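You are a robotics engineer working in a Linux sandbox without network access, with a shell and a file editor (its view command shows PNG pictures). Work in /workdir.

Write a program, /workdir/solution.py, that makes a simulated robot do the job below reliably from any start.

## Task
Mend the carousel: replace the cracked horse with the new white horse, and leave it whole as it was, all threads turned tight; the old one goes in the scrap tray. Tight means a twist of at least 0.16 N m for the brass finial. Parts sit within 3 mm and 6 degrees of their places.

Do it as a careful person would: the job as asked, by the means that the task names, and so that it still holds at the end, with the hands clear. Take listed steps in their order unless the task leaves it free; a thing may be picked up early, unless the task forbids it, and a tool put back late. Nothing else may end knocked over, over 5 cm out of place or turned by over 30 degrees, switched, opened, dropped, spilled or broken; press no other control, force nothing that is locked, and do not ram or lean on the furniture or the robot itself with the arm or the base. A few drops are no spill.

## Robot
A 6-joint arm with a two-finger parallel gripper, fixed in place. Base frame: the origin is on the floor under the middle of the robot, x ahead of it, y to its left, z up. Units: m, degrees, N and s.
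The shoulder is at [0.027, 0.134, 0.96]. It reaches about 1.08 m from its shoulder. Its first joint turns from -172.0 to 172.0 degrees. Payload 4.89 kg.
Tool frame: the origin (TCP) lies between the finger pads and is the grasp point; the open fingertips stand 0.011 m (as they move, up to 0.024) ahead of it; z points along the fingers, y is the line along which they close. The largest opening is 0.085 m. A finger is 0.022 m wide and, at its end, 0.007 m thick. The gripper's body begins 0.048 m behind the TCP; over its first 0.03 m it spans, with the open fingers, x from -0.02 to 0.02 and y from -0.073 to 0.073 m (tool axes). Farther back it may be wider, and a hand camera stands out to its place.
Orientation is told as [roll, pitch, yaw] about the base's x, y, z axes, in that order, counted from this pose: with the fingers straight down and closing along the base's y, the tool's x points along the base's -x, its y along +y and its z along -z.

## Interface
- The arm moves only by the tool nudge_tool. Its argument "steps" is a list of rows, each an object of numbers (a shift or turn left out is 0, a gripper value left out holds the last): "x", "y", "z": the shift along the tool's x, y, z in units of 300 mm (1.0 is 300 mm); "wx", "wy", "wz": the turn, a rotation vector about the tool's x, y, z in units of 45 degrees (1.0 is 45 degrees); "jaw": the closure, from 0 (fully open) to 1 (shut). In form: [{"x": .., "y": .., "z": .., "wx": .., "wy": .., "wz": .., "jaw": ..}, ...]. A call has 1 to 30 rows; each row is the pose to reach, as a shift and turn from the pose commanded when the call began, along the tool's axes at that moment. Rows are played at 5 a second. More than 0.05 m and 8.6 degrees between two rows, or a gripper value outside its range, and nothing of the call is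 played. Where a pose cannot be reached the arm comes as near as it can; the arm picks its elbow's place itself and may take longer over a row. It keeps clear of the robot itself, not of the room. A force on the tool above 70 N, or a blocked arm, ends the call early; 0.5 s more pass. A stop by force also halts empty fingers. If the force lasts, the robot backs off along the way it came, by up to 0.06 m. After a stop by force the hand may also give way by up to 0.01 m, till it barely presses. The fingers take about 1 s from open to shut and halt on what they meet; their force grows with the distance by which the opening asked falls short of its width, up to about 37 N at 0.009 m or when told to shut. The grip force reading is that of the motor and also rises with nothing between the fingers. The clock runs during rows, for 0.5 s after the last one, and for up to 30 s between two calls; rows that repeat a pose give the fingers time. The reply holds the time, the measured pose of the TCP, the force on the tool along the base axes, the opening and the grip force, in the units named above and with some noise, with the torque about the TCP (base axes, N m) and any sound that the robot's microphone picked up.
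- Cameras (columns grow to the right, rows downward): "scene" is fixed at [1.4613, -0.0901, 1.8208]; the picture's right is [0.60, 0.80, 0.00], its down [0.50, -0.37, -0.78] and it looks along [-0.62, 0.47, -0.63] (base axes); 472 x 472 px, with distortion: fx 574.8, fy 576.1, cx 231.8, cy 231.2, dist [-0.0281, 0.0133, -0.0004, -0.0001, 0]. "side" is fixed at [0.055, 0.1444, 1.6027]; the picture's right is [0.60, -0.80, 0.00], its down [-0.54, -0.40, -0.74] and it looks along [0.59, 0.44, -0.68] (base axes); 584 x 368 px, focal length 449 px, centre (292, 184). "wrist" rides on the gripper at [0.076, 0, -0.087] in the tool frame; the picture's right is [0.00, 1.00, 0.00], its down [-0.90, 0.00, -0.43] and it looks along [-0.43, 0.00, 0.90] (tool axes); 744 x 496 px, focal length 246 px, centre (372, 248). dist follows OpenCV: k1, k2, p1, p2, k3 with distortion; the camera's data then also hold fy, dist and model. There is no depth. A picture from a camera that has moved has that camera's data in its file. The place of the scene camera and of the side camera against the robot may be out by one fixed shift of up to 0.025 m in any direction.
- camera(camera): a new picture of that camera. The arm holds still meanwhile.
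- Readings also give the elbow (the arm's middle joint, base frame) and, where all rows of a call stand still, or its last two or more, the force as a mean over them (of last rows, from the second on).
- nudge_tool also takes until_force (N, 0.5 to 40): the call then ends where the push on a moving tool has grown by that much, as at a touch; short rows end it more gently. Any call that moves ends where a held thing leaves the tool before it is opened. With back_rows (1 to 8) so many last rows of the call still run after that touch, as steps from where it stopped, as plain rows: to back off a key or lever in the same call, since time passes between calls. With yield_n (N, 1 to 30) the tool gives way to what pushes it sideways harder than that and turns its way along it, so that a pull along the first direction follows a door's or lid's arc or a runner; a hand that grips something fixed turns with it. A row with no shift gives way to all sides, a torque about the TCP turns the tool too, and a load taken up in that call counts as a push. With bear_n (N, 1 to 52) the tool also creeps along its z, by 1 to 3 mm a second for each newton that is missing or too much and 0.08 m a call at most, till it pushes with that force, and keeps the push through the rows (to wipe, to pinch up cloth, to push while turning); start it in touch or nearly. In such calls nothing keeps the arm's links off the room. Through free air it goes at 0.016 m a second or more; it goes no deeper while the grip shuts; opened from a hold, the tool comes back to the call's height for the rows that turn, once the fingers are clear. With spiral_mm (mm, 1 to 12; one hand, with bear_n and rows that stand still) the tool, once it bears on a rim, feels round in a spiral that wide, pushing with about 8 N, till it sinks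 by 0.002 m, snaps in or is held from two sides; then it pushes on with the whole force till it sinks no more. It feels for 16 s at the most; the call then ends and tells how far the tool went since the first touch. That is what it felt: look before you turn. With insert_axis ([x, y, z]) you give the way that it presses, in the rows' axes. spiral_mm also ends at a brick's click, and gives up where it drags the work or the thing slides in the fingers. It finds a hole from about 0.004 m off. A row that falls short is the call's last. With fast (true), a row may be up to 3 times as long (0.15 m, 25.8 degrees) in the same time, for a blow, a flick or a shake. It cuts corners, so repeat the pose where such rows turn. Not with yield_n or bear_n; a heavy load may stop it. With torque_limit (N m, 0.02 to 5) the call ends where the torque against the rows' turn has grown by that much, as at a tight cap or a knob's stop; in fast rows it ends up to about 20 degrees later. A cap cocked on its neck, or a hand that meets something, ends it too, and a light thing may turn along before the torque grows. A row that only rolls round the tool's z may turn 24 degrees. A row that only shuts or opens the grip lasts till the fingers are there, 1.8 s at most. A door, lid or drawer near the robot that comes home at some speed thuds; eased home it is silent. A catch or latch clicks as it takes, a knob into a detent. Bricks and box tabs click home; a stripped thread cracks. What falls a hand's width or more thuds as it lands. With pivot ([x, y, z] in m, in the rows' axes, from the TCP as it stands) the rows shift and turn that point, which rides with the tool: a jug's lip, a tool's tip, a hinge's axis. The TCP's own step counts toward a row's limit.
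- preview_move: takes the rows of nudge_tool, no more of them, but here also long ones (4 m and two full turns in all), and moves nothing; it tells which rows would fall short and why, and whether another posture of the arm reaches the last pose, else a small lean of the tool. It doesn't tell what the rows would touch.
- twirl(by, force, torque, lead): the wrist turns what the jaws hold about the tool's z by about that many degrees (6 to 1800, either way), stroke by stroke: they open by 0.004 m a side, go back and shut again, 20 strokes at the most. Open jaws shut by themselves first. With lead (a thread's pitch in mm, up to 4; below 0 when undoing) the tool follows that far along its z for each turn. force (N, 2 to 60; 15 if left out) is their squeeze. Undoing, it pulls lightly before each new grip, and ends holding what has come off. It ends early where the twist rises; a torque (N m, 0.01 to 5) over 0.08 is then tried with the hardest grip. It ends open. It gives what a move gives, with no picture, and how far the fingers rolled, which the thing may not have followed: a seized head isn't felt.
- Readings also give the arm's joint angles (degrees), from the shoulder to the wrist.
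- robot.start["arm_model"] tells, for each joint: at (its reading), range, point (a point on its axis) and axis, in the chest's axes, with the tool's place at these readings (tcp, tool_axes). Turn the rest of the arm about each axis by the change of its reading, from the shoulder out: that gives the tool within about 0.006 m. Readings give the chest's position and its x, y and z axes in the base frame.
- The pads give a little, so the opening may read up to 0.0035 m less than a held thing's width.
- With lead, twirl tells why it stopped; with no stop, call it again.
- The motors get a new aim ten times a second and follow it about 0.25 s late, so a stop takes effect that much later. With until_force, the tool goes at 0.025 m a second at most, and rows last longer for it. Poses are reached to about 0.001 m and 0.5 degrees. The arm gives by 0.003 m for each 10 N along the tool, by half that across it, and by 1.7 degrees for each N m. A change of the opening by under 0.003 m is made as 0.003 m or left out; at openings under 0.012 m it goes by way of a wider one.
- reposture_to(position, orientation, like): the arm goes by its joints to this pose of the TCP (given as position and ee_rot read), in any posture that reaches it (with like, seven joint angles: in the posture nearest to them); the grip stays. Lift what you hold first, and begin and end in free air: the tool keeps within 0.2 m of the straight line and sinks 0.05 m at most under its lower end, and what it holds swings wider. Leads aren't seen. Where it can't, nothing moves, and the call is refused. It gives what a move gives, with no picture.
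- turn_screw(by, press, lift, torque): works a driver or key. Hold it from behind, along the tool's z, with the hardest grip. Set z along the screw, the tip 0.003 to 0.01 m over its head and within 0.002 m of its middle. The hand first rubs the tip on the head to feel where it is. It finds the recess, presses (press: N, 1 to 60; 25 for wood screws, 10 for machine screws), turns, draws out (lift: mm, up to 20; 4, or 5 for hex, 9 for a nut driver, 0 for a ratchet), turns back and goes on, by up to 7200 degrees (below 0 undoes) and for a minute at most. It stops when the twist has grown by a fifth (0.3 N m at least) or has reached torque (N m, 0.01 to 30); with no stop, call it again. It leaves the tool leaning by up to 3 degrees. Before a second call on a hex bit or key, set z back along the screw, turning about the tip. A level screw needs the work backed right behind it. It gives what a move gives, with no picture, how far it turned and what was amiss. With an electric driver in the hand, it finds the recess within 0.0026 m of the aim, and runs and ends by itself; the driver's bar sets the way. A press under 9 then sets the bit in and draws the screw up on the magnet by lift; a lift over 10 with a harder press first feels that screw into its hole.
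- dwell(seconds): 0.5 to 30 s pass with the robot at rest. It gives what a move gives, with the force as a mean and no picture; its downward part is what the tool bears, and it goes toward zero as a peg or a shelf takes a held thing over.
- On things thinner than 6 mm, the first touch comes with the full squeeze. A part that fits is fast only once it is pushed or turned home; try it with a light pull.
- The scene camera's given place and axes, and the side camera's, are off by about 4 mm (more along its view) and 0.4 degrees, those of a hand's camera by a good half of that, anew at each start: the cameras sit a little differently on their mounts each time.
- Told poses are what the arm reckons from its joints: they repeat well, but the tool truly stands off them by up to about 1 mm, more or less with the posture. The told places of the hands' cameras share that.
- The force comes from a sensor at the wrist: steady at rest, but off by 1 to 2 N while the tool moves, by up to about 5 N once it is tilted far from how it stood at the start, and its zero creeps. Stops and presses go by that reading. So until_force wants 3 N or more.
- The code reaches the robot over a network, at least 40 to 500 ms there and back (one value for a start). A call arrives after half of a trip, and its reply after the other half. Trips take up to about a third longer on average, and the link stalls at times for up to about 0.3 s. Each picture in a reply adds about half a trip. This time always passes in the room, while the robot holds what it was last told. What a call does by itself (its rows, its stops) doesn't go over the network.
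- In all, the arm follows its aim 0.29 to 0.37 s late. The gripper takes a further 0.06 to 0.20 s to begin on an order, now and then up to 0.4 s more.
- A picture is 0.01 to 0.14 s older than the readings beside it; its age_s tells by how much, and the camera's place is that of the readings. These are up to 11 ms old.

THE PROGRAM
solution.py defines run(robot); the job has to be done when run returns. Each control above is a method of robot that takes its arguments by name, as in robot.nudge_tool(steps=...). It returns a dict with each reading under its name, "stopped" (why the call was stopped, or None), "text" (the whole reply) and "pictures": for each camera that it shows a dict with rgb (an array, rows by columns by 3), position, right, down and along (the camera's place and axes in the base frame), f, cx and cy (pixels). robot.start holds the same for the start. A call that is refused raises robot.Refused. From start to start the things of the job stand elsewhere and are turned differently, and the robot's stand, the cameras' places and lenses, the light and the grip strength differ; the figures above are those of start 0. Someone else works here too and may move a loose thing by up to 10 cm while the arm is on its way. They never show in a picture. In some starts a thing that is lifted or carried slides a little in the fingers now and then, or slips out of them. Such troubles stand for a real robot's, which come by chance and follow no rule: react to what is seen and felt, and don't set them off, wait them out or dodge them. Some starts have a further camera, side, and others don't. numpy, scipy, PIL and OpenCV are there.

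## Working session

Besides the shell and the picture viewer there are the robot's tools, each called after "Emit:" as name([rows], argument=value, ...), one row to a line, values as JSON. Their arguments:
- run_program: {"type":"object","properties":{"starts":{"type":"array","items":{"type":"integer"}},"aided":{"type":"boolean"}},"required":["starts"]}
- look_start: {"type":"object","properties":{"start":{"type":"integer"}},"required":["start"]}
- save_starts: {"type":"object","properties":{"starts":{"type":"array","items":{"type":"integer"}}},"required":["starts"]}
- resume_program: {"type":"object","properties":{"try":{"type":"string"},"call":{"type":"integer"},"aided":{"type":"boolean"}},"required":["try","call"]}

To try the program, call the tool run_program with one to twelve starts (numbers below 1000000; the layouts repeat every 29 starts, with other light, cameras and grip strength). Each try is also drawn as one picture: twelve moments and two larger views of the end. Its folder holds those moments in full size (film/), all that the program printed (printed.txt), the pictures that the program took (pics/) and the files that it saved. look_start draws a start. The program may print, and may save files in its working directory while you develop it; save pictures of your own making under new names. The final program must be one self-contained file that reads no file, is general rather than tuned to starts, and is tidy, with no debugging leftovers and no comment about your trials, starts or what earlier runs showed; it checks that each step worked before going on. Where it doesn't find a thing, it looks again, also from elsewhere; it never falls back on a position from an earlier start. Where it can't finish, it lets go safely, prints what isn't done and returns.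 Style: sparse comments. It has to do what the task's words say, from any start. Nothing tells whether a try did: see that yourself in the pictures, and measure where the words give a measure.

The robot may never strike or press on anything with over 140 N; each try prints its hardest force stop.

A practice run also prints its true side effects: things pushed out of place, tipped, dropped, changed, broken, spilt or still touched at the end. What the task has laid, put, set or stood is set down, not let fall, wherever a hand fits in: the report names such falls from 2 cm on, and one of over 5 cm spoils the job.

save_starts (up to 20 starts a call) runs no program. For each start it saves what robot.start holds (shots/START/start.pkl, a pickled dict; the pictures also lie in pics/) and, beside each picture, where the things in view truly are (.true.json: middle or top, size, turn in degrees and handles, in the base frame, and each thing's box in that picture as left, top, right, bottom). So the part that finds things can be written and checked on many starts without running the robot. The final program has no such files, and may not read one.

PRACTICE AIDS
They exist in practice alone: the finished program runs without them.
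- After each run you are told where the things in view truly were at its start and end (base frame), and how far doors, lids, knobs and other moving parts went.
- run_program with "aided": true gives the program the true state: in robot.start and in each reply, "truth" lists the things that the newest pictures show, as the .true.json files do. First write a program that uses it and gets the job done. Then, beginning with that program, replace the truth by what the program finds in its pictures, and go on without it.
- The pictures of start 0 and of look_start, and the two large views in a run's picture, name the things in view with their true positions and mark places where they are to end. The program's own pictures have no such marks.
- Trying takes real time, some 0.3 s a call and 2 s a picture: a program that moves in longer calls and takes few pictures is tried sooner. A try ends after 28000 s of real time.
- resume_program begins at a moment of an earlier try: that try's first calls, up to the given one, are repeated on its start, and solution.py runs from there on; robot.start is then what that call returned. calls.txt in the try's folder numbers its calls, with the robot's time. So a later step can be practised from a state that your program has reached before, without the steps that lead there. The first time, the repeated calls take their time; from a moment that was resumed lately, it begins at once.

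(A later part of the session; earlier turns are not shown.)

```bash
cd /workdir && cat dev/build.sh && wc -l src/*.py && cat src/p0_head.py src/p1_geom.py src/p2_parts.py
```

```text
#!/bin/bash
# usage: build.sh [extra dev files...]; no args = final program
cd /workdir; cat src/p*.py "$@" > solution.py; python3 -m py_compile solution.py && wc -l solution.py
   15 src/p0_head.py
  292 src/p1_geom.py
  409 src/p2_parts.py
  153 src/p3_arm.py
  103 src/p4_room.py
  297 src/p5_job.py
  466 src/p6_steps.py
 1735 total
"""Mend the carousel: swap the cracked horse for the new one and close it up again.

Every part is located by fitting a small 3D edge model to pictures of the hand camera.
Each step is checked by sight or touch and repeated if it did not work.
"""
from contextlib import suppress
from copy import copy
from itertools import product, takewhile

import cv2
import numpy as np
from scipy.spatial.transform import Rotation

MM = 0.001
EX, EY, EZ = np.eye(3)


# ---------------------------------------------------------------- geometry

def unit(v):
    return v / np.maximum(np.linalg.norm(v, axis=-1, keepdims=True), 1e-12)


def wrap(angle, period=360.0):
    return (angle + period / 2) % period - period / 2


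def turned(axis, degrees):
    return Rotation.from_rotvec(np.radians(degrees) * np.asarray(axis, float)).as_matrix()


def heading(degrees):
    a = np.radians(degrees)
    return np.stack([np.cos(a), np.sin(a), np.zeros_like(a)], -1)


def bearing(v):
    return float(np.degrees(np.arctan2(v[1], v[0])))


def gap(a, b):
    """Distance as seen from above."""
    return float(np.hypot(a[0] - b[0], a[1] - b[1]))


def at_height(p, z):
    return np.array([p[0], p[1], z], float)


class Pose:
    def __init__(self, p, R=None):
        self.p = np.array(p, float)
        self.R = np.eye(3) if R is None else R

    def __call__(self, points):
        return self.p + np.asarray(points) @ self.R.T

    def __matmul__(self, other):
        return Pose(self(other.p), self.R @ other.R)

    def inv(self):
        return Pose(-self.R.T @ self.p, self.R.T)

    @property
    def yaw(self):
        return bearing(self.R[:, 0])

    @property
    def lean(self):
        return float(np.degrees(np.arccos(np.clip(self.R[2, 2], -1, 1))))

    @property
    def course(self):
        """The bearing towards which it leans."""
        return bearing(self.R[:, 2])


def upright(p, yaw=0.0):
    return Pose(p, turned(EZ, yaw))


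def leaning(lean, roll=0.0):
    """An attitude: rolled about its own z, then tipped over towards x."""
    return turned(EY, lean) @ turned(EZ, roll)


def raised(pose, by):
    return Pose(pose.p + by * EZ, pose.R)


def between(start, end):
    """The shift (m) and turn (degrees) from one pose to the other, in the first one's axes."""
    local = start.inv() @ end
    return np.r_[local.p, Rotation.from_matrix(local.R).as_rotvec(degrees=True)]


def moved(pose, move):
    return pose @ Pose(move[:3], turned(move[3:], 1))


def close(a, b, distance, angle):
    miss = between(a, b)
    return np.linalg.norm(miss[:3]) < distance and np.linalg.norm(miss[3:]) < angle


# ---------------------------------------------------------------- pictures

class View:
    """A picture with its camera. The hand camera's mount is a shared 6-vector of corrections."""

    def __init__(self, picture, opening=None, mount=None, balance=1.0):
        self.rgb = cv2.GaussianBlur(np.float32(picture['rgb'] * balance), (0, 0), 0.6)
        self.told_eye = np.array(picture['position'], float)
        self.told_axes = np.array([picture[k] for k in ('right', 'down', 'along')], float)
        self.f = np.array([picture['f'], picture.get('fy') or picture['f']], float)
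        self.centre = np.array([picture['cx'], picture['cy']], float) - 0.5
        self.dist = picture.get('dist')
        self.mount = np.zeros(6) if mount is None else mount
        self.clear = np.ones(self.rgb.shape[:2], np.uint8)
        if opening is not None:
            self.hide_gripper(opening)

    @property
    def eye(self):
        return self.told_eye + self.mount[:3] @ self.told_axes

    @property
    def axes(self):
        return Rotation.from_rotvec(self.mount[3:]).as_matrix() @ self.told_axes

    def hide_gripper(self, opening):
        tool = Pose(-CAMERA_AXES @ CAMERA_AT, CAMERA_AXES)
        tip, half = fingertips(opening), opening / 2
        height, width = self.clear.shape
        for side in (-1, 1):
            corners = tool([(-0.011, side * half, -0.02), (-0.011, side * half, tip),
                            (0.011, side * half, tip), (0.011, side * (half + 0.009), tip),
                            (0.011, side * (half + 0.03), -0.02)])
            corners = corners - self.mount[:3]
            uv = self.centre + self.f * corners[:, :2] / corners[:, 2:]
            outline = np.vstack([uv, [uv[-1, 0] + side * 0.3 * width, height], [uv[0, 0], height]])
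            outline[2:5, 1] -= 3
            cv2.fillPoly(self.clear, [np.round(outline).astype(np.int32)], 0)
        self.clear[int(0.81 * height):] = 0

    def hide(self, points):
        if ((points - self.eye) @ self.axes[2]).min() > 0.005:
            pixels = np.int32(np.clip(self.project(points), -9999, 9999))
            cv2.fillConvexPoly(self.clear, cv2.convexHull(pixels), 0)

    def project(self, points):
        local = (np.asarray(points) - self.eye) @ self.axes.T
        xy = local[..., :2] / np.maximum(local[..., 2:], 1e-4)
        if self.dist is not None:
            rr = np.minimum((xy ** 2).sum(-1, keepdims=True), 1.0)
            xy = xy * (1 + rr * (self.dist[0] + rr * self.dist[1]))
        return self.centre + self.f * xy

    def ray(self, uv):
        xy = (np.asarray(uv, float) - self.centre) / self.f
        return unit(np.append(xy, 1.0) @ self.axes)

    def on_level(self, uv, z):
        ray = self.ray(uv)
        return self.eye + ray * (z - self.eye[2]) / ray[2]

    def sample(self, uv):
        """Colours at these pixels, and whether each is in plain sight."""
        shape = uv.shape[:-1]
        flat = np.clip(uv.reshape(-1, 2), -9, 9999).astype(np.float32)
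        count = len(flat)
        grid = np.resize(flat, (count // 1024 + 1, 1024, 2))
        rgb = cv2.remap(self.rgb, grid, None, cv2.INTER_LINEAR, borderMode=cv2.BORDER_REPLICATE)
        seen = cv2.remap(self.clear, grid, None, cv2.INTER_NEAREST)
        return (rgb.reshape(-1, rgb.shape[2])[:count].reshape(*shape, -1),
                seen.reshape(-1)[:count].reshape(shape) > 0)

    def colours(self, points):
        return self.sample(self.project(points))


CAMERA_AT = np.array([0.0757, 0.0, -0.0863])
CAMERA_AXES = unit(np.array([[0, 1, 0], [-0.9028, 0, -0.4301], [-0.4301, 0, 0.9028]]))


def fingertips(opening):
    """How far the fingertips stand ahead of the TCP."""
    return float(np.sqrt(0.057 ** 2 - (opening / 2 - 0.0053) ** 2) - 0.0325)


# ---------------------------------------------------------------- edge models
# A model maps the eye (in the part's frame) to rows of: point, tangent, outward direction and
# the colour channel that falls on the way out (zero: any change of colour).

RED, WARM, BLUE = (1, -1, 0), (1, 0, -1), (-1, 0, 1)
PALE, DARK, ANY = (0.33, 0.33, 0.33), (-0.33, -0.33, -0.33), (0, 0, 0)


def edges(points, tangent, outward, channel):
    points = np.atleast_2d(points)
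    return np.hstack([np.broadcast_to(np.asarray(a, float), points.shape)
                      for a in (points, tangent, outward, channel)])


def line(a, b, outward, channel, count):
    a, b = np.asarray(a, float), np.asarray(b, float)
    steps = (np.arange(count)[:, None] + 0.5) / count
    return edges(a + steps * (b - a), unit(b - a), outward, channel)


def arc(radius, z, channel, angles, outward=None):
    out = heading(angles)
    return edges(radius * out + z * EZ, heading(angles + 90), out if outward is None else outward, channel)


def half_round(eye, far, count, spread=80):
    return bearing(eye) + 180 * far + np.linspace(-spread, spread, count)


def post(eye, foot, radius, low, high, channel, count):
    """The two flanks of an upright cylinder."""
    foot = np.asarray(foot, float)
    towards = unit(at_height(eye - foot, 0))
    inset = min(radius / max(gap(eye, foot), 1e-6), 1.0)
    rows = []
    for side in (-1, 1):
        out = side * np.cross(EZ, towards) * np.sqrt(1 - inset ** 2) + towards * inset
        rows.append(line(foot + radius * out + low * EZ, foot + radius * out + high * EZ, out, channel, count))
    return np.vstack(rows)


def box(eye, centre, half, low, high, channel, count, yaw=0.0):
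    """The outline of a square prism seen from above."""
    rows = []
    normals = heading(yaw + 90.0 * np.arange(4))
    facing = normals @ (eye - centre) > half
    for k, out in enumerate(normals):
        side = np.cross(EZ, out)
        middle = centre + half * out + (low if facing[k] else high) * EZ
        rows.append(line(middle - 0.85 * half * side, middle + 0.85 * half * side,
                         -EZ + out if facing[k] else out, channel, count))
        if facing[k] != facing[(k + 1) % 4]:
            corner = centre + half * (out + side)
            rows.append(line(corner + low * EZ, corner + high * EZ, out + side, channel, 2))
    return np.vstack(rows)


def find_edges(view, rows, pose, reach):
    """Searches across each model edge; gives the points, the pixels found, normals and flags."""
    points = pose(rows[:, :3])
    uv = view.project(points)
    along = unit(view.project(points + 1e-4 * rows[:, 3:6] @ pose.R.T) - uv)
    normal = along[:, ::-1] * (1, -1)
    outward = view.project(points + 1e-4 * rows[:, 6:9] @ pose.R.T) - uv
    normal *= np.where((normal * outward).sum(1) < 0, -1.0, 1.0)[:, None]
    offsets = np.arange(-reach - 1, reach + 1.01, 0.5)
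    grid = uv[:, None, None] + offsets[:, None, None] * normal[:, None, None] \
        + np.array([-1.0, 0.0, 1.0])[:, None] * along[:, None, None]
    rgb, seen = view.sample(grid)
    profile = rgb.mean(2)
    fall = profile[:, :-2] - profile[:, 2:]
    channel = rows[:, 9:]
    fall = np.where(channel.any(1)[:, None], np.einsum('nkc,nc->nk', fall, channel),
                    np.linalg.norm(fall, axis=2) * 0.6)
    inner, offsets = fall[:, 1:-1], offsets[2:-2]
    peak = (inner >= fall[:, :-2]) & (inner > fall[:, 2:]) & (inner > 3.5)
    best = np.argmax(peak * np.sqrt(np.abs(inner)) * np.exp(-0.7 * (offsets / reach) ** 2), 1)
    n = np.arange(len(rows))
    before, top, after = fall[n, best], fall[n, best + 1], fall[n, best + 2]
    shift = offsets[best] + 0.25 * (before - after) / np.minimum(before - 2 * top + after, -1e-6)
    visible = seen[:, seen.shape[1] // 2, 1]
    return points, uv + np.where(peak[n, best], shift, 0)[:, None] * normal, normal, \
        peak[n, best] & visible, visible


def fit(model, views, guess, slack, reaches=(6, 4, 3, 2, 2), mount_slack=None):
    """Fits a part's pose to the pictures. slack: prior spread in x, y, z (m), lean and yaw (deg).

    With mount_slack the camera mount is refined too. The pose gets .support, the share of
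    the model's visible edges that were found.
    """
    sigma = np.r_[slack[:3], np.radians([slack[3], slack[3], slack[4]]),
                  np.zeros(6) if mount_slack is None else mount_slack]
    pose, mount = Pose(guess.p, guess.R), views[0].mount
    for reach in reaches:
        found = [(view, rows := model(pose.inv()(view.eye)), *find_edges(view, rows, pose, reach)[1:])
                 for view in views]
        for scale in (reach / 2, reach / 4, reach / 4):
            drift = np.r_[pose.p - guess.p, Rotation.from_matrix(pose.R @ guess.R.T).as_rotvec(), mount]
            H, g, support = np.eye(12), -drift / np.maximum(sigma, 1e-9) * (sigma > 0), []
            for view, rows, target, normal, ok, visible in found:
                points = pose(rows[ok, :3])
                local = (points - view.eye) @ view.axes.T
                miss = ((target[ok] - view.project(points)) * normal[ok]).sum(1)
                pull = normal[ok] * view.f / local[:, 2:]
                pull = np.c_[pull, -(pull * local[:, :2]).sum(1) / local[:, 2]]
                world = pull @ view.axes
                J = np.c_[world, np.cross(points - pose.p, world), -pull, np.cross(local, pull)] * sigma
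                weight = 1 / (1 + (miss / scale) ** 2) ** 2
                H += (J.T * weight) @ J
                g += (J.T * weight) @ miss
                support.append((np.abs(miss) < 0.9).sum() / max(visible.sum(), 0.3 * len(rows)))
            step = np.linalg.solve(H, g) * sigma
            pose = Pose(pose.p + step[:3], Rotation.from_rotvec(step[3:6]).as_matrix() @ pose.R)
            mount += step[6:]
    pose.support = float(np.median(support))
    return pose


# ---------------------------------------------------------------- the parts (own frames, z up)

TABLE = 0.800
CANOPY_SEAT, CANOPY_RADIUS, CANOPY_BORE, HUB_TOP, HUB_WIDTH = 0.134, 0.075, 0.010, 0.055, 0.0293
ROD_TOP, PITCH, THREAD, FINIAL_LEAD_IN = 0.198, 0.001, 0.0061, 0.0031
FINIAL_WIDTH, FINIAL_GRIP, FINIAL_HEIGHT = 0.025, 0.011, 0.030
RING, DECK, PEG, POLE_TOP, POLE_WIDTH = 0.050, 0.041, 0.011, 0.101, 0.004
BLOCK_HALF, BLOCK_TOP, BLOCK_SEAT = 0.0374, 0.016, 0.005
TRAY_HALF, TRAY_TOP, TRAY_FLOOR = 0.085, 0.035, 0.004


def roof_height(radius):
    return np.interp(radius, MM * np.array([22, 30, 40, 55, 70]), MM * np.array([33.8, 28.6, 23.9, 18.0, 13.7]))


def canopy_model(eye):
    r = np.linspace(0.022, 0.068, 8)[:, None]
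    z = roof_height(r)
    slope = np.gradient(z[:, 0], r[:, 0])[:, None]
    rows = [arc(0.0147, 0.0388, BLUE, half_round(eye, False, 12)),
            arc(0.0147, 0.0534, BLUE, half_round(eye, True, 12))]
    for k in range(12):
        out, cream = heading(30.0 * k), heading(30.0 * k + (90 if k % 2 else -90))
        rows.append(edges(r * out + z * EZ - 0.45 * MM * cream, out + slope * EZ, cream, RED))
        hem = 30.0 * k + np.array([6, 12, 18, 24])
        rows.append(arc(0.0727, 0.0128, (0, -0.3, 1), hem) if k % 2 else arc(0.0732, 0.0128, RED, hem))
    return np.vstack(rows)


CREAM = np.array([182.0, 171.0, 146.0])
CREAM_STRIPES = 0.05 * heading(45.0 + 60 * np.arange(6)) + roof_height(0.05) * EZ


def base_model(eye):
    rows = [arc(0.0753, 0.0389, PALE, np.arange(0, 360, 7.5)),
            arc(0.0188, 0.1442, BLUE, half_round(eye, True, 12, 90)),
            post(eye, (0, 0, 0), 0.0025, 0.146, 0.196, WARM, 8)]
    for foot in RING * heading(90.0 * np.arange(4)):
        rows.append(box(eye, foot, 0.0074, 0.0406, 0.0511, WARM, 4))
        rows.append(post(eye, foot, 0.0016, 0.110, 0.140, WARM, 4))
    rows = np.vstack(rows)
    sight = rows[:, :2] - eye[:2]
    share = -(sight @ eye[:2]) / (sight ** 2).sum(1)
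    nearest = eye + share[:, None] * (rows[:, :3] - eye)
    behind_column = (share < 0.98) & (np.hypot(*nearest[:, :2].T) < 0.013) & (nearest[:, 2] < 0.146)
    return rows[~behind_column]


def block_model(eye):
    return box(eye, np.zeros(3), BLOCK_HALF, 0.0, BLOCK_TOP, WARM, 12)


def tray_model(eye):
    return box(eye, np.zeros(3), TRAY_HALF, 0.004, TRAY_TOP, WARM, 12)


def outline(eye, limbs, channel):
< truncated lines 379-412 >
...OAT = MM * np.array([(x, 0, z) for x, z in (
    (-17, 51), (-14, 53), (-14, 48), (-11, 51), (7, 49), (10, 50), (13, 49), (18, 63), (20, 67), (25, 66))])
HORSE_FLESH = np.vstack([balls[:, :3] + 0.5 * balls[:, 3:] * way for way in (EX, EY, EZ, -EX, -EY, -EZ)
                         for balls in np.linspace(HORSE_LIMBS[:4, 0], HORSE_LIMBS[:4, 1], 3)])
HORSE_SADDLE = MM * np.array([(-3, 0, 54), (-1, 0, 53), (-4, 0, 56)])
HORSE_TAIL = MM * np.array([(-24, 0, 53), (-26, 0, 50)])


def horse_model(eye):
    return np.vstack([outline(eye, HORSE_LIMBS, ANY),
                      post(eye, (0, 0, 0), 0.0016, 0.016, 0.034, WARM, 4),
                      post(eye, (0, 0, 0), 0.0016, 0.066, 0.100, WARM, 6),
                      arc(0.0062, 0.0121, WARM, half_round(eye, False, 10, 120))])


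def finial_model(eye):
    radius, tip = FINIAL_WIDTH / 2, FINIAL_HEIGHT * EZ
    side = unit(np.cross(EZ, eye))
    spike = np.vstack([line(0.022 * EZ + 0.0062 * out, tip + 0.0005 * out, out + 0.6 * EZ, WARM, 4)
                       for out in (side, -side)] + [edges(tip, side, EZ, WARM)] * 3)
    sight = spike[:, :3] - eye
    behind = spike[:, :3] + sight * ((FINIAL_GRIP - spike[:, 2]) / sight[:, 2])[:, None]
    rows = [post(eye, (0, 0, 0), radius, 0.0, FINIAL_GRIP, WARM, 3), spike[np.hypot(*behind[:, :2].T) > radius]]
    for z, up in ((0.0, -1), (FINIAL_GRIP, 1)):
        angles = half_round(eye, (eye[2] - z) * up > 0, 14)
        rows.append(arc(radius, z, WARM, angles, heading(angles) + up * EZ))
    return np.vstack(rows)


def rings(*circles):
    return MM * np.vstack([r * heading(np.arange(count) * 360 / count) + z * EZ for r, z, count in circles])


def balls_at(points, radius):
    return np.c_[points, np.full(len(points), radius)]


CANOPY_BALLS = np.vstack([balls_at(rings((57, 19, 18)), 0.019), (0, 0, 0.029, 0.029)])
FINIAL_BALLS = balls_at(rings((10.5, 2, 12), (10.5, 9, 12), (4, 21, 4), (0, 28, 1)), 0.002)
HORSE_BALLS = np.vstack([np.unique(HORSE_LIMBS.reshape(-1, 4), axis=0), (0, 0, 0.005, 0.005), (0, 0, 0.012, 0.006),
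                         balls_at(MM * np.outer((24, 36, 68, 78, 88, 99), EZ), 0.002)])


def socket_pose(base, index):
    """Where a horse stands when it is in that socket: it faces anticlockwise."""
    return base @ upright(RING * heading(90.0 * index) + DECK * EZ, 90.0 * index + 90)


# ---------------------------------------------------------------- rough search on level maps

def contrast(rgb, a, b):
    return (rgb[..., a] - rgb[..., b]) / (rgb[..., a] + rgb[..., b] + 12)


def ramp(value, low, high):
    return np.clip((value - low) / (high - low), 0, 1)


class Chart:
    """A square patch of the room, seen from above."""

    def __init__(self, centre, span, cell):
        self.centre, self.cell = centre, cell
        steps = np.arange(-span, span + cell / 2, cell)
        self.xy = np.stack(np.meshgrid(centre[0] + steps, centre[1] + steps), -1)

    def look(self, view, z):
        points = np.dstack([self.xy, np.full(self.xy.shape[:2], z)])
        rgb, seen = view.colours(points)
        return rgb, seen & ((points - view.eye) @ view.axes[2] > 0.02)

    def distance(self, point):
        return np.linalg.norm(self.xy - np.asarray(point)[:2], axis=-1)

    def offsets(self, radius):
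        n = int(radius / self.cell) + 1
        return np.meshgrid(*[np.arange(-n, n + 1) * self.cell] * 2)

    def mean(self, values, kernel):
        kernel = np.asarray(kernel, np.float32)
        return cv2.filter2D(values.astype(np.float32), -1, kernel / np.abs(kernel).sum(),
                            borderType=cv2.BORDER_CONSTANT)

    def peaks(self, score, apart, least, count=3):
        score, found = score.copy(), []
        while len(found) < count and score.max() > least:
            found.append(np.unravel_index(np.argmax(score), score.shape))
            score[self.distance(self.xy[found[-1]]) < apart] = -np.inf
        return found


def stripe_map(chart, view, z):
    """Response to a six-fold red and cream roof; its phase gives the roof's turn."""
    dx, dy = chart.offsets(0.07)
    wave = np.exp(6j * np.arctan2(dy, dx))
    total = 0
    for radius in (0.032, 0.047, 0.062):
        rgb, seen = chart.look(view, z + roof_height(radius))
        red = ramp(contrast(rgb, 0, 1), 0.12, 0.36) * seen
        ring = np.abs(np.hypot(dx, dy) - radius) < 0.007
        total = total + chart.mean(red, ring * wave.real) + 1j * chart.mean(red, ring * wave.imag)
    return total / 3


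def bare_table(rgb, seen):
    """How much each cell looks like the blue sideboard top, in the present light."""
    blue = contrast(rgb, 2, 0)
    sample = blue[seen & (blue > 0.12)]
    tint = np.median(sample) if len(sample) > 50 else 0.3
    return np.where(seen, ramp(blue, 0.35 * tint, 0.65 * tint), 0.4)


def wood(rgb):
    return ramp(contrast(rgb, 0, 2), 0.12, 0.22) * ramp(contrast(rgb, 0, 1), 0.34, 0.28)


def brass(rgb):
    return ramp(contrast(rgb, 1, 2), 0.2, 0.35)


def gold(rgb):
    """Brass in any light, but not wood."""
    red, green, blue = np.moveaxis(rgb, -1, 0)
    return ramp(contrast(rgb, 1, 2), 0.11, 0.21) * ramp((green - blue) / np.maximum(red - blue, 1), 0.48, 0.58)


def cream(rgb):
    return ramp(contrast(rgb, 0, 2), -0.06, 0.0) * ramp(contrast(rgb, 0, 1), 0.16, 0.1) * ramp(rgb[..., 1], 70, 100)


def coat(rgb):
    return ramp(contrast(rgb, 0, 1), 0.16, 0.12) * ramp(np.abs(contrast(rgb, 0, 2) - 0.13), 0.22, 0.16) \
        * ramp(rgb[..., 1], 55, 85)


def grey(rgb):
    tone = contrast(rgb, 2, 0)
    return ramp(tone, 0.17, 0.1) * ramp(tone, -0.25, -0.17) * ramp(rgb[..., 1], 150, 115)


def shape_guesses(chart, view, z, stuff, inner, outer, square=False):
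    """Poses on the table of rings or squares made of that stuff, with bare table round them."""
    rgb, seen = chart.look(view, TABLE + z)
    inside, around = np.where(seen, stuff(rgb), 0.2), bare_table(rgb, seen)
    dx, dy = chart.offsets(1.42 * (outer + 0.016))
    yaws, scores = np.arange(-45, 45, 7.5) if square else np.zeros(1), []
    for c, s, _ in heading(yaws):
        size = np.maximum(abs(c * dx + s * dy), abs(c * dy - s * dx)) if square else np.hypot(dx, dy)
        scores.append(chart.mean(inside, (size >= inner) & (size < outer)) *
                      (0.2 + 0.8 * chart.mean(around, (size > outer) & (size < outer + 0.016))))
    scores = np.array(scores)
    return [upright(at_height(chart.xy[cell], TABLE), yaws[scores[:, cell[0], cell[1]].argmax()])
            for cell in chart.peaks(scores.max(0), outer, 0.25)]


def canopy_guesses(chart, view):
    found = []
    for z in (TABLE + CANOPY_SEAT, TABLE):
        stripes = stripe_map(chart, view, z)
        found += [(abs(stripes[cell]), at_height(chart.xy[cell], z), np.angle(stripes[cell], deg=True) / 6 - 15)
                  for cell in chart.peaks(np.abs(stripes), 0.05, 0.12, 2)]
    return [upright(p, yaw) for _, p, yaw in sorted(found, key=lambda row: -row[0])]


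def base_guesses(chart, view):
    yaws = np.arange(-45, 45, 2.0)
    sockets = RING * heading(yaws[:, None] + 90.0 * np.arange(4))[:, :, None] \
        + np.linspace(DECK, DECK + PEG, 3)[:, None] * EZ
    rings = shape_guesses(chart, view, DECK / 2, cream, 0.06, CANOPY_RADIUS + 0.004)
    return [upright(p, yaws[brass(view.colours(p + sockets)[0]).mean((1, 2)).argmax()])
            for p in [at_height(chart.centre, TABLE)] + [ring.p for ring in rings]]


def finial_guesses(chart, view):
    return shape_guesses(chart, view, FINIAL_GRIP, brass, 0, FINIAL_WIDTH / 2)


def block_guesses(chart, view):
    return shape_guesses(chart, view, BLOCK_TOP, wood, 0.015, BLOCK_HALF, square=True)


def tray_guesses(chart, view):
    return shape_guesses(chart, view, TRAY_TOP, grey, 0.04, TRAY_HALF, square=True)


def horse_likeness(view, pose):
    """How well coat, saddle and tail show where a horse in that pose would have them."""
    body, saddle, tail = (view.colours(pose(p))[0] for p in (HORSE_COAT, HORSE_SADDLE, HORSE_TAIL))
    return coat(body).mean() * (1 + ramp(contrast(saddle, 0, 1), 0.1, 0.3).mean()
                                + ramp(contrast(tail, 0, 2), 0.15, 0.35).mean()) / 3


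def tanness(view, pose):
    """The cracked horse has yellowed: this is above 0 for its coat and below 0 for a white one."""
    rgb = view.colours(pose(HORSE_FLESH))[0]
    return float((coat(rgb) * (2 * ramp(contrast(rgb, 0, 2), 0.11, 0.16) - 1)).mean())


# ---------------------------------------------------------------- search in any attitude
# Marks are points of a part, listed by the stain that the pictures must show there.

GOLD, COAT, SCARLET, IVORY = range(4)
FINIAL_MARKS = {GOLD: rings((11.8, 0.7, 12), (11.8, 10.3, 12), (5.5, 20.5, 6), (0, 15, 1), (0, 25, 2), (0, 28, 3))}
HORSE_MARKS = {COAT: np.vstack([HORSE_COAT, MM * np.array([(x, y, z) for y in (4.5, -4.5) for x, z in (
                   (-14.5, 43), (-15, 36), (16, 46), (24, 42))])]),
               GOLD: MM * np.outer((2, 6, 10, 13, 19, 25, 31, 70, 77, 84, 91, 98), EZ)}


def stained(view, point):
    """Copies of the view that hold the stains, from widely blurred to sharp."""
    rgb, scale = view.rgb, view.f[0] / np.linalg.norm(point - view.eye)

    def narrow(values):
        return cv2.morphologyEx(np.float32(values), cv2.MORPH_TOPHAT, np.ones((int(0.03 * scale) | 1,) * 2))

    pale = coat(rgb) * ramp(narrow(rgb[..., 0]) / (rgb[..., 0] + 10), 0.08, 0.25)
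    stains = np.dstack([narrow(gold(rgb)), pale, ramp(contrast(rgb, 0, 1), 0.25, 0.38), cream(rgb)])
    for blur in (0.007, 0.003, 0.0015, 0.0006):
        blurred = copy(view)
        blurred.rgb = cv2.GaussianBlur(np.float32(stains * view.clear[..., None]), (0, 0), blur * scale)
        yield blurred


def shown(views, points, stain):
    samples = (view.colours(points) for view in views)
    return np.mean([np.where(seen, stains[..., stain], 0.3) for stains, seen in samples], 0)


def evolve(marks, middle, stages, seed, rng):
    """Breeds poses round the seed until the marks lie on their stains."""
    places, turns = seed + rng.normal(0, 0.005, (1500, 3)), Rotation.from_quat(rng.normal(size=(1500, 4)))
    for step in range(18):
        score, attitudes = 1.0, turns.as_matrix()
        for stain, points in marks.items():
            points = places[:, None] + (points - middle) @ attitudes.transpose(0, 2, 1)
            score = score * shown(stages[step // 6], points, stain).mean(1) ** (1 / len(marks)) \
                * ramp(points[..., 2].min(1), TABLE - 0.01, TABLE)
        fine = 0.86 ** step
        best = np.argsort(-score)[:int(150 * fine)]
        pose = Pose(places[best[0]] - attitudes[best[0]] @ middle, attitudes[best[0]])
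        parents, noise = np.resize(best, 600), rng.normal(0, fine, (600, 6))
        noise[:len(best)] = 0
        places = places[parents] + 0.004 * noise[:, :3]
        turns = Rotation.from_rotvec(0.3 * noise[:, 3:]) * turns[parents]
    pose.support = score.max()
    return pose


class Part:
    """A thing with its last known pose; it looks the same after each turn by period degrees."""

    def __init__(self, name, model, guesses=None, period=360.0, least=0.5):
        self.name, self.model, self.guesses = name, model, guesses
        self.period, self.least, self.pose = period, least, None

    def match(self, view, guess, lean=0.0):
        found = fit(self.model, [view], guess, (0.005, 0.005, 0.0007, lean, 8))
        if gap(found.p, guess.p) > 0.003:
            found = fit(self.model, [view], upright(at_height(found.p, guess.p[2]), found.yaw),
                        (0.005, 0.005, 0.0007, lean, 8))
        return found if found.support >= self.least else None

    def spot(self, view, centre=None):
        """Looks for the upright part at its last place, then all round. Tells whether it was found."""
        found = None
        if self.pose:
            level = TABLE + CANOPY_SEAT * (self.pose.p[2] > TABLE + CANOPY_SEAT / 2)
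            found = self.match(view, upright(at_height(self.pose.p, level), self.pose.yaw))
        if not found or found.support < 0.7:
            chart = Chart(self.pose.p, 0.24, 0.002) if centre is None else Chart(centre, 0.5, 0.003)
            matches = [found] + [self.match(view, guess) for guess in self.guesses(chart, view)]
            found = max(filter(None, matches), key=lambda pose: pose.support, default=None)
        if found and self.pose:
            turn = found.yaw - self.pose.yaw
            found.R = found.R @ turned(EZ, wrap(turn, self.period) - turn)
        self.pose = found or self.pose
        return bool(found)


class Loose(Part):
    """A part that gets carried: width is its size between the fingers, and the balls outline it."""

    def __init__(self, name, model, width, balls, marks, middle, doubt=0.0, **looks):
        super().__init__(name, model, **looks)
        self.width, self.balls, self.marks, self.middle, self.doubt = width, balls, marks, middle * EZ, doubt

    def resting(self, point, R):
        """The pose in that attitude with its middle over the point, and its lowest spot at that height."""
        lowest = (self.balls[:, :3] @ R[2] - self.balls[:, 3]).min()
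        return Pose(at_height(point - R @ self.middle, point[2] - lowest), R)

    def sightings(self, views, near, room):
        """Poses in any attitude that agree with pictures of the point, the best first."""
        wide, *stages = zip(*(stained(view, near) for view in views))
        chart, levels, stain = room.chart, TABLE + np.arange(0.008, 0.07, 0.012), next(iter(self.marks))
        votes = np.array([sum(stains[..., stain] * seen for stains, seen in (chart.look(view, z) for view in wide))
                          for z in levels]) * room.open() * np.exp(-2 * chart.distance(near))
        rng, found = np.random.default_rng(0), []
        for cell in chart.peaks(votes.max(0), 0.03, 0.1, 5):
            seed = at_height(chart.xy[cell], levels[votes[:, cell[0], cell[1]].argmax()])
            for guess in (evolve(self.marks, self.middle, stages, seed, rng) for _ in range(4)):
                if guess.support < 0.4:
                    break
                found.append(fit(self.model, views, guess, (0.003, 0.003, 0.003, 12, 12), (4, 3, 2, 2, 2)))
                found[-1].support *= guess.support
        return sorted(found, key=lambda pose: -pose.support)

    def in_hand(self, view, guess):
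        """Where the part is in the fingers: it may have slid down. Shifts below doubt are not believed."""
        best = fit(self.model, [view], guess, (0.002, 0.002, 0.001, 2, 3))
        for drop in (0.003, 0.006, 0.01):
            lower = fit(self.model, [view], raised(guess, -drop), (0.001, 0.001, 0.003, 4, 3))
            if lower.support > best.support + 0.04:
                best = lower
        if best.support < self.least - 0.05 or close(best, guess, self.doubt, 6):
            return guess
        return best if close(best, guess, 0.002, 3) else fit(self.model, [view], best, (0.002, 0.002, 0.003, 4, 3))
```

```bash
cd /workdir && cat src/p3_arm.py src/p4_room.py
```

```text
# ---------------------------------------------------------------- the arm

SHOULDER = np.array([0.06, 0.0, 0.96])
ARM_SPAN, ARM_SIDE, WRIST_STEP, HAND_LENGTH = 0.811, 0.134, 0.100, 0.242
ROLL_LIMIT, FULL_OPENING = 168.0, 0.085
DOWN = np.diag([-1.0, 1.0, -1.0])


class Trouble(Exception):
    """A step did not work out."""


class Lost(Trouble):
    """A part cannot be found or got at."""


def hand(p, yaw, tilt=0.0):
    """A tool pose: the camera looks towards yaw, and the fingers point that way by tilt."""
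    return Pose(p, turned(EZ, yaw) @ turned(EY, -tilt) @ DOWN)


def backed(tool, by):
    return Pose(tool.p - by * tool.R[:, 2], tool.R)


def outward(point):
    return bearing(point - SHOULDER)


def joints(tool):
    """The reach to spare, and the angles of the first and the last joint."""
    wrist = tool.p - HAND_LENGTH * tool.R[:, 2] - SHOULDER
    first = bearing(wrist) - np.degrees(np.arcsin(ARM_SIDE / max(gap(wrist, (0, 0)), ARM_SIDE)))
    across = heading(first + 90)
    out = unit(np.cross(tool.R[:, 2], across))
    reach = ARM_SPAN - np.linalg.norm(wrist - ARM_SIDE * across - WRIST_STEP * out)
    return reach, first, bearing((-out @ tool.R[:, 0], out @ tool.R[:, 1]))


def spare(tool):
    reach, _, last = joints(tool)
    return min(reach, (ROLL_LIMIT - abs(last)) * MM)


def eased(tool):
    """The same pose, leaning outward as far as it takes to reach it."""
    axis = np.cross(heading(outward(tool.p)), EZ)
    for lean in range(0, 46, 3):
        pose = Pose(tool.p, turned(axis, lean) @ tool.R)
        if joints(pose)[0] > 0.004:
            break
    return pose


def to_state(tool):
    """Place, swing away from the vertical, and the yaw that the last joint can get to."""
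    swing = unit(np.cross(tool.R[:, 2], EZ)) * np.degrees(np.arccos(np.clip(-tool.R[2, 2], -1, 1)))
    yaw = Pose(tool.p, turned(swing, -1) @ tool.R @ DOWN).yaw
    _, first, last = joints(tool)
    return np.r_[tool.p, swing[:2], first - last + wrap(yaw - first + last)]


def from_state(state):
    return Pose(state[:3], turned(np.r_[state[3:5], 0], 1) @ turned(EZ, state[5]) @ DOWN)


def waypoints(poses, pace, swing):
    states, way = [to_state(pose) for pose in poses], []
    for a, b in zip(states, states[1:]):
        count = int(max(np.linalg.norm((b - a)[:3]) / pace, np.linalg.norm((b - a)[3:]) / swing)) + 1
        way += list(np.linspace(a, b, count + 1)[1:])
    return way


class Arm:
    """Rows count from the commanded pose, which is not told: aim estimates it from the readings."""

    def __init__(self, robot):
        self.robot, self.mount, self.balance = robot, np.zeros(6), np.ones(3)
        self.note(robot.start)

    def note(self, reply, aim=None):
        self.reply, self.width = reply, reply['width']
        self.tool = Pose(reply['position'],
                         Rotation.from_euler('xyz', reply['ee_rot'], degrees=True).as_matrix() @ DOWN)
        if aim is None or reply['stopped'] or not close(aim, self.tool, 0.004, 3):
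            self.aim, self.doubt = self.tool, 4.0
        else:
            gain = self.doubt / (1 + self.doubt)
            self.aim, self.doubt = moved(aim, gain * between(aim, self.tool)), gain + 0.1

    def play(self, moves, opening=None, **options):
        """Plays rows of shift (m) and turn (degrees) in the tool's axes. Tells if it was stopped."""
        jaw = {} if opening is None else {'jaw': 1 - opening / FULL_OPENING}
        scale = np.repeat([0.3, 45.0], 3)
        rows = [dict(zip(('x', 'y', 'z', 'wx', 'wy', 'wz'), (move / scale).tolist()), **jaw) for move in moves]
        aim = None if 'bear_n' in options else moved(self.aim, moves[-1])
        self.note(self.robot.nudge_tool(steps=rows, **options), aim)
        return bool(self.reply['stopped'])

    def follow(self, poses, pace, opening=None, **options):
        start, way = to_state(self.aim), waypoints([self.aim, *poses], pace, 7.5)
        while way:
            part = list(takewhile(lambda state: np.linalg.norm((state - start)[3:]) < 160, way[:29]))
            way, start = way[len(part):], part[-1]
            if self.play([between(self.aim, from_state(state)) for state in part + [start]], opening, **options):
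                return True
        return False

    def go(self, *poses, pace=0.04, opening=None):
        if min(map(spare, poses)) < -0.004:
            raise Trouble('a pose is out of reach')
        if self.follow(poses, pace, opening):
            raise Trouble(self.reply['stopped'])
        if not close(self.tool, poses[-1], 0.008, 6):
            raise Trouble('the arm fell short')

    def settle(self, pose):
        for _ in range(3):
            if not close(self.tool, pose, 0.0006, 0.7):
                self.go(pose, pace=0.015)

    def touch(self, pose, force=3.0, pace=0.002):
        """Moves slowly towards the pose. Tells whether something was met on the way."""
        return self.follow([pose], pace, until_force=force)

    def roll(self, degrees, advance=0.0, step=24.0, **options):
        """Turns about the tool's z; clockwise from above is positive. Tells if it was stopped."""
        count = int(abs(degrees) / step) + 1
        shares = np.minimum(np.arange(1, count + 2) / count, 1)
        return self.play(shares[:, None] * (0, 0, advance, 0, 0, degrees), **options)

    def twirl(self, **options):
        self.note(self.robot.twirl(**options))
        return self.reply['stopped'] or ''

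    def jaws(self, opening):
        self.play([np.zeros(6)], opening)

    def feel(self, seconds=0.5):
        """The mean force, with the arm at rest."""
        self.note(self.robot.dwell(seconds=seconds), self.aim)
        return np.array(self.reply.get('mean force', self.reply['force']))

    def look(self):
        for _ in range(3):
            self.picture = self.robot.camera(camera='wrist')['pictures']['wrist']
            if np.linalg.norm(self.tool(CAMERA_AT) - self.picture['position']) < 0.001:
                break
            self.feel()
        return View(self.picture, self.width, self.mount, self.balance)


# ---------------------------------------------------------------- the sideboard
# Obstacles are clouds of points, each the top of something that stands on the sideboard.

TALL = 0.27


def disc(point, radius, height):
    r, angle = np.meshgrid(np.linspace(0, radius, int(radius / 0.015) + 2), np.arange(0, 360, 10))
    return at_height(point, TABLE + height) + (r[..., None] * heading(angle)).reshape(-1, 3)


def slab(pose, half, rim, middle):
    steps = np.linspace(-half, half, int(half / 0.005))
    return pose([(x, y, rim if max(abs(x), abs(y)) == half else middle) for x in steps for y in steps])


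def shell(pose, balls):
    ways = np.vstack([np.eye(3), -np.eye(3)])
    return (pose(balls[:, :3])[:, None] + balls[:, None, 3:] * ways).reshape(-1, 3)


def hand_balls(opening):
    """Balls (x, y, z, radius) that enclose the hand; the first four are the fingertips."""
    half = opening / 2 / MM
    tips = [(x, side * (half + 3), 18, 6) for x in (-6, 6) for side in (-1, 1)]
    links = [(0, side * y, z, r) for side in (-1, 1)
             for y, z, r in ((half + 4, 0, 11), (half + 12, -20, 20), (half / 2 + 30, -60, 32))]
    return MM * np.array(tips + links + [(0, 0, -95, 45), (76, 0, -97, 36), (0, 0, -160, 52), (0, 0, -240, 75)])


def tip_height(tool, opening):
    corners = [(x, side * (opening / 2 + 0.007), fingertips(opening)) for x in (-0.011, 0.011) for side in (-1, 1)]
    return tool(corners)[:, 2].min()


def clearance(tool, obstacles, balls):
    near = obstacles[np.linalg.norm(obstacles[:, :2] - tool.p[:2], axis=1) < 0.3]
    apart = tool(balls[:, :3])[:, None] - near
    apart[..., 2] = np.maximum(apart[..., 2], 0)
    return (np.linalg.norm(apart, axis=2) - balls[:, 3:]).min(initial=1.0)


def ease(tool, obstacles, opening):
    """The smallest margin that the hand has in this pose: to its reach, the top and the obstacles."""
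    if tool.R[2, 2] > -0.54:
        return -1.0
    balls = hand_balls(opening)
    margin = min(spare(tool), spare(raised(tool, 0.04)), (tool(balls[4:, :3])[:, 2] - balls[4:, 3]).min() - TABLE)
    return min(margin, clearance(tool, obstacles, balls)) if margin > 0 else -1.0


class Room:
    """What the pictures, taken from above the sideboard, show of its bare top."""

    def __init__(self, views, centre):
        self.chart = Chart(centre, 0.65, 0.005)
        self.blue = np.zeros(self.chart.xy.shape[:2], np.uint8)
        self.known = np.zeros_like(self.blue, bool)
        self.see(*views)
        points = self.chart.xy[self.bare > 0]
        _, size, angle = cv2.minAreaRect(points.astype(np.float32))
        away = outward(at_height(centre, 0))
        self.facing = away + wrap(angle + 90 * (size[0] > size[1]) - away, 180)
        self.depth = self.chart.xy @ heading(self.facing)[:2]
        self.front, self.back = self.depth[self.bare > 0].min(), self.depth[self.bare > 0].max()

    def see(self, *views):
        for view in views:
            self.blue |= bare_table(*self.chart.look(view, TABLE)) > 0.5
        bare = cv2.medianBlur(self.blue, 3)
        _, labels, stats, _ = cv2.connectedComponentsWithStats(cv2.dilate(bare, np.ones((7, 7))))
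        if len(stats) < 2:
            raise Trouble('the sideboard is not seen')
        self.bare = bare * (labels == 1 + stats[1:, cv2.CC_STAT_AREA].argmax())

    def explain(self, point, radius):
        """What hides the top round this point is a known thing."""
        self.known |= self.chart.distance(point) < radius

    def open(self):
        """The cells where a fallen part could lie."""
        near_bare = cv2.dilate(self.bare, np.ones((7, 7))) > 0
        return near_bare | self.known & (self.depth > self.front) & (self.depth < self.back)

    def holds(self, point):
        return self.front - 0.005 < point @ heading(self.facing) < self.back + 0.005

    def free(self, obstacles):
        """For each cell, the radius of bare top round it."""
        bare = self.bare * (self.depth > self.front)
        cells = np.round((obstacles[:, :2] - self.chart.xy[0, 0]) / self.chart.cell).astype(int)
        bare[tuple(np.clip(cells, 0, len(bare) - 1).T[::-1])] = 0
        return cv2.distanceTransform(bare, cv2.DIST_L2, 5) * self.chart.cell

    def obstacles(self):
        """The wall, and whatever else hides the top; that is taken to be tall."""
        wall = (self.depth > self.back - 0.008) & (self.depth < self.back + 0.1)
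        unknown = (self.depth > self.front + 0.015) & (self.bare == 0) & ~self.known & (self.depth <= self.back)
        unknown = cv2.morphologyEx(np.uint8(unknown), cv2.MORPH_OPEN, np.ones((3, 3)))
        tops = np.dstack([self.chart.xy, TABLE + np.where(wall, 2.0, TALL * unknown)])[::2, ::2]
        return tops[tops[..., 2] > TABLE]
```

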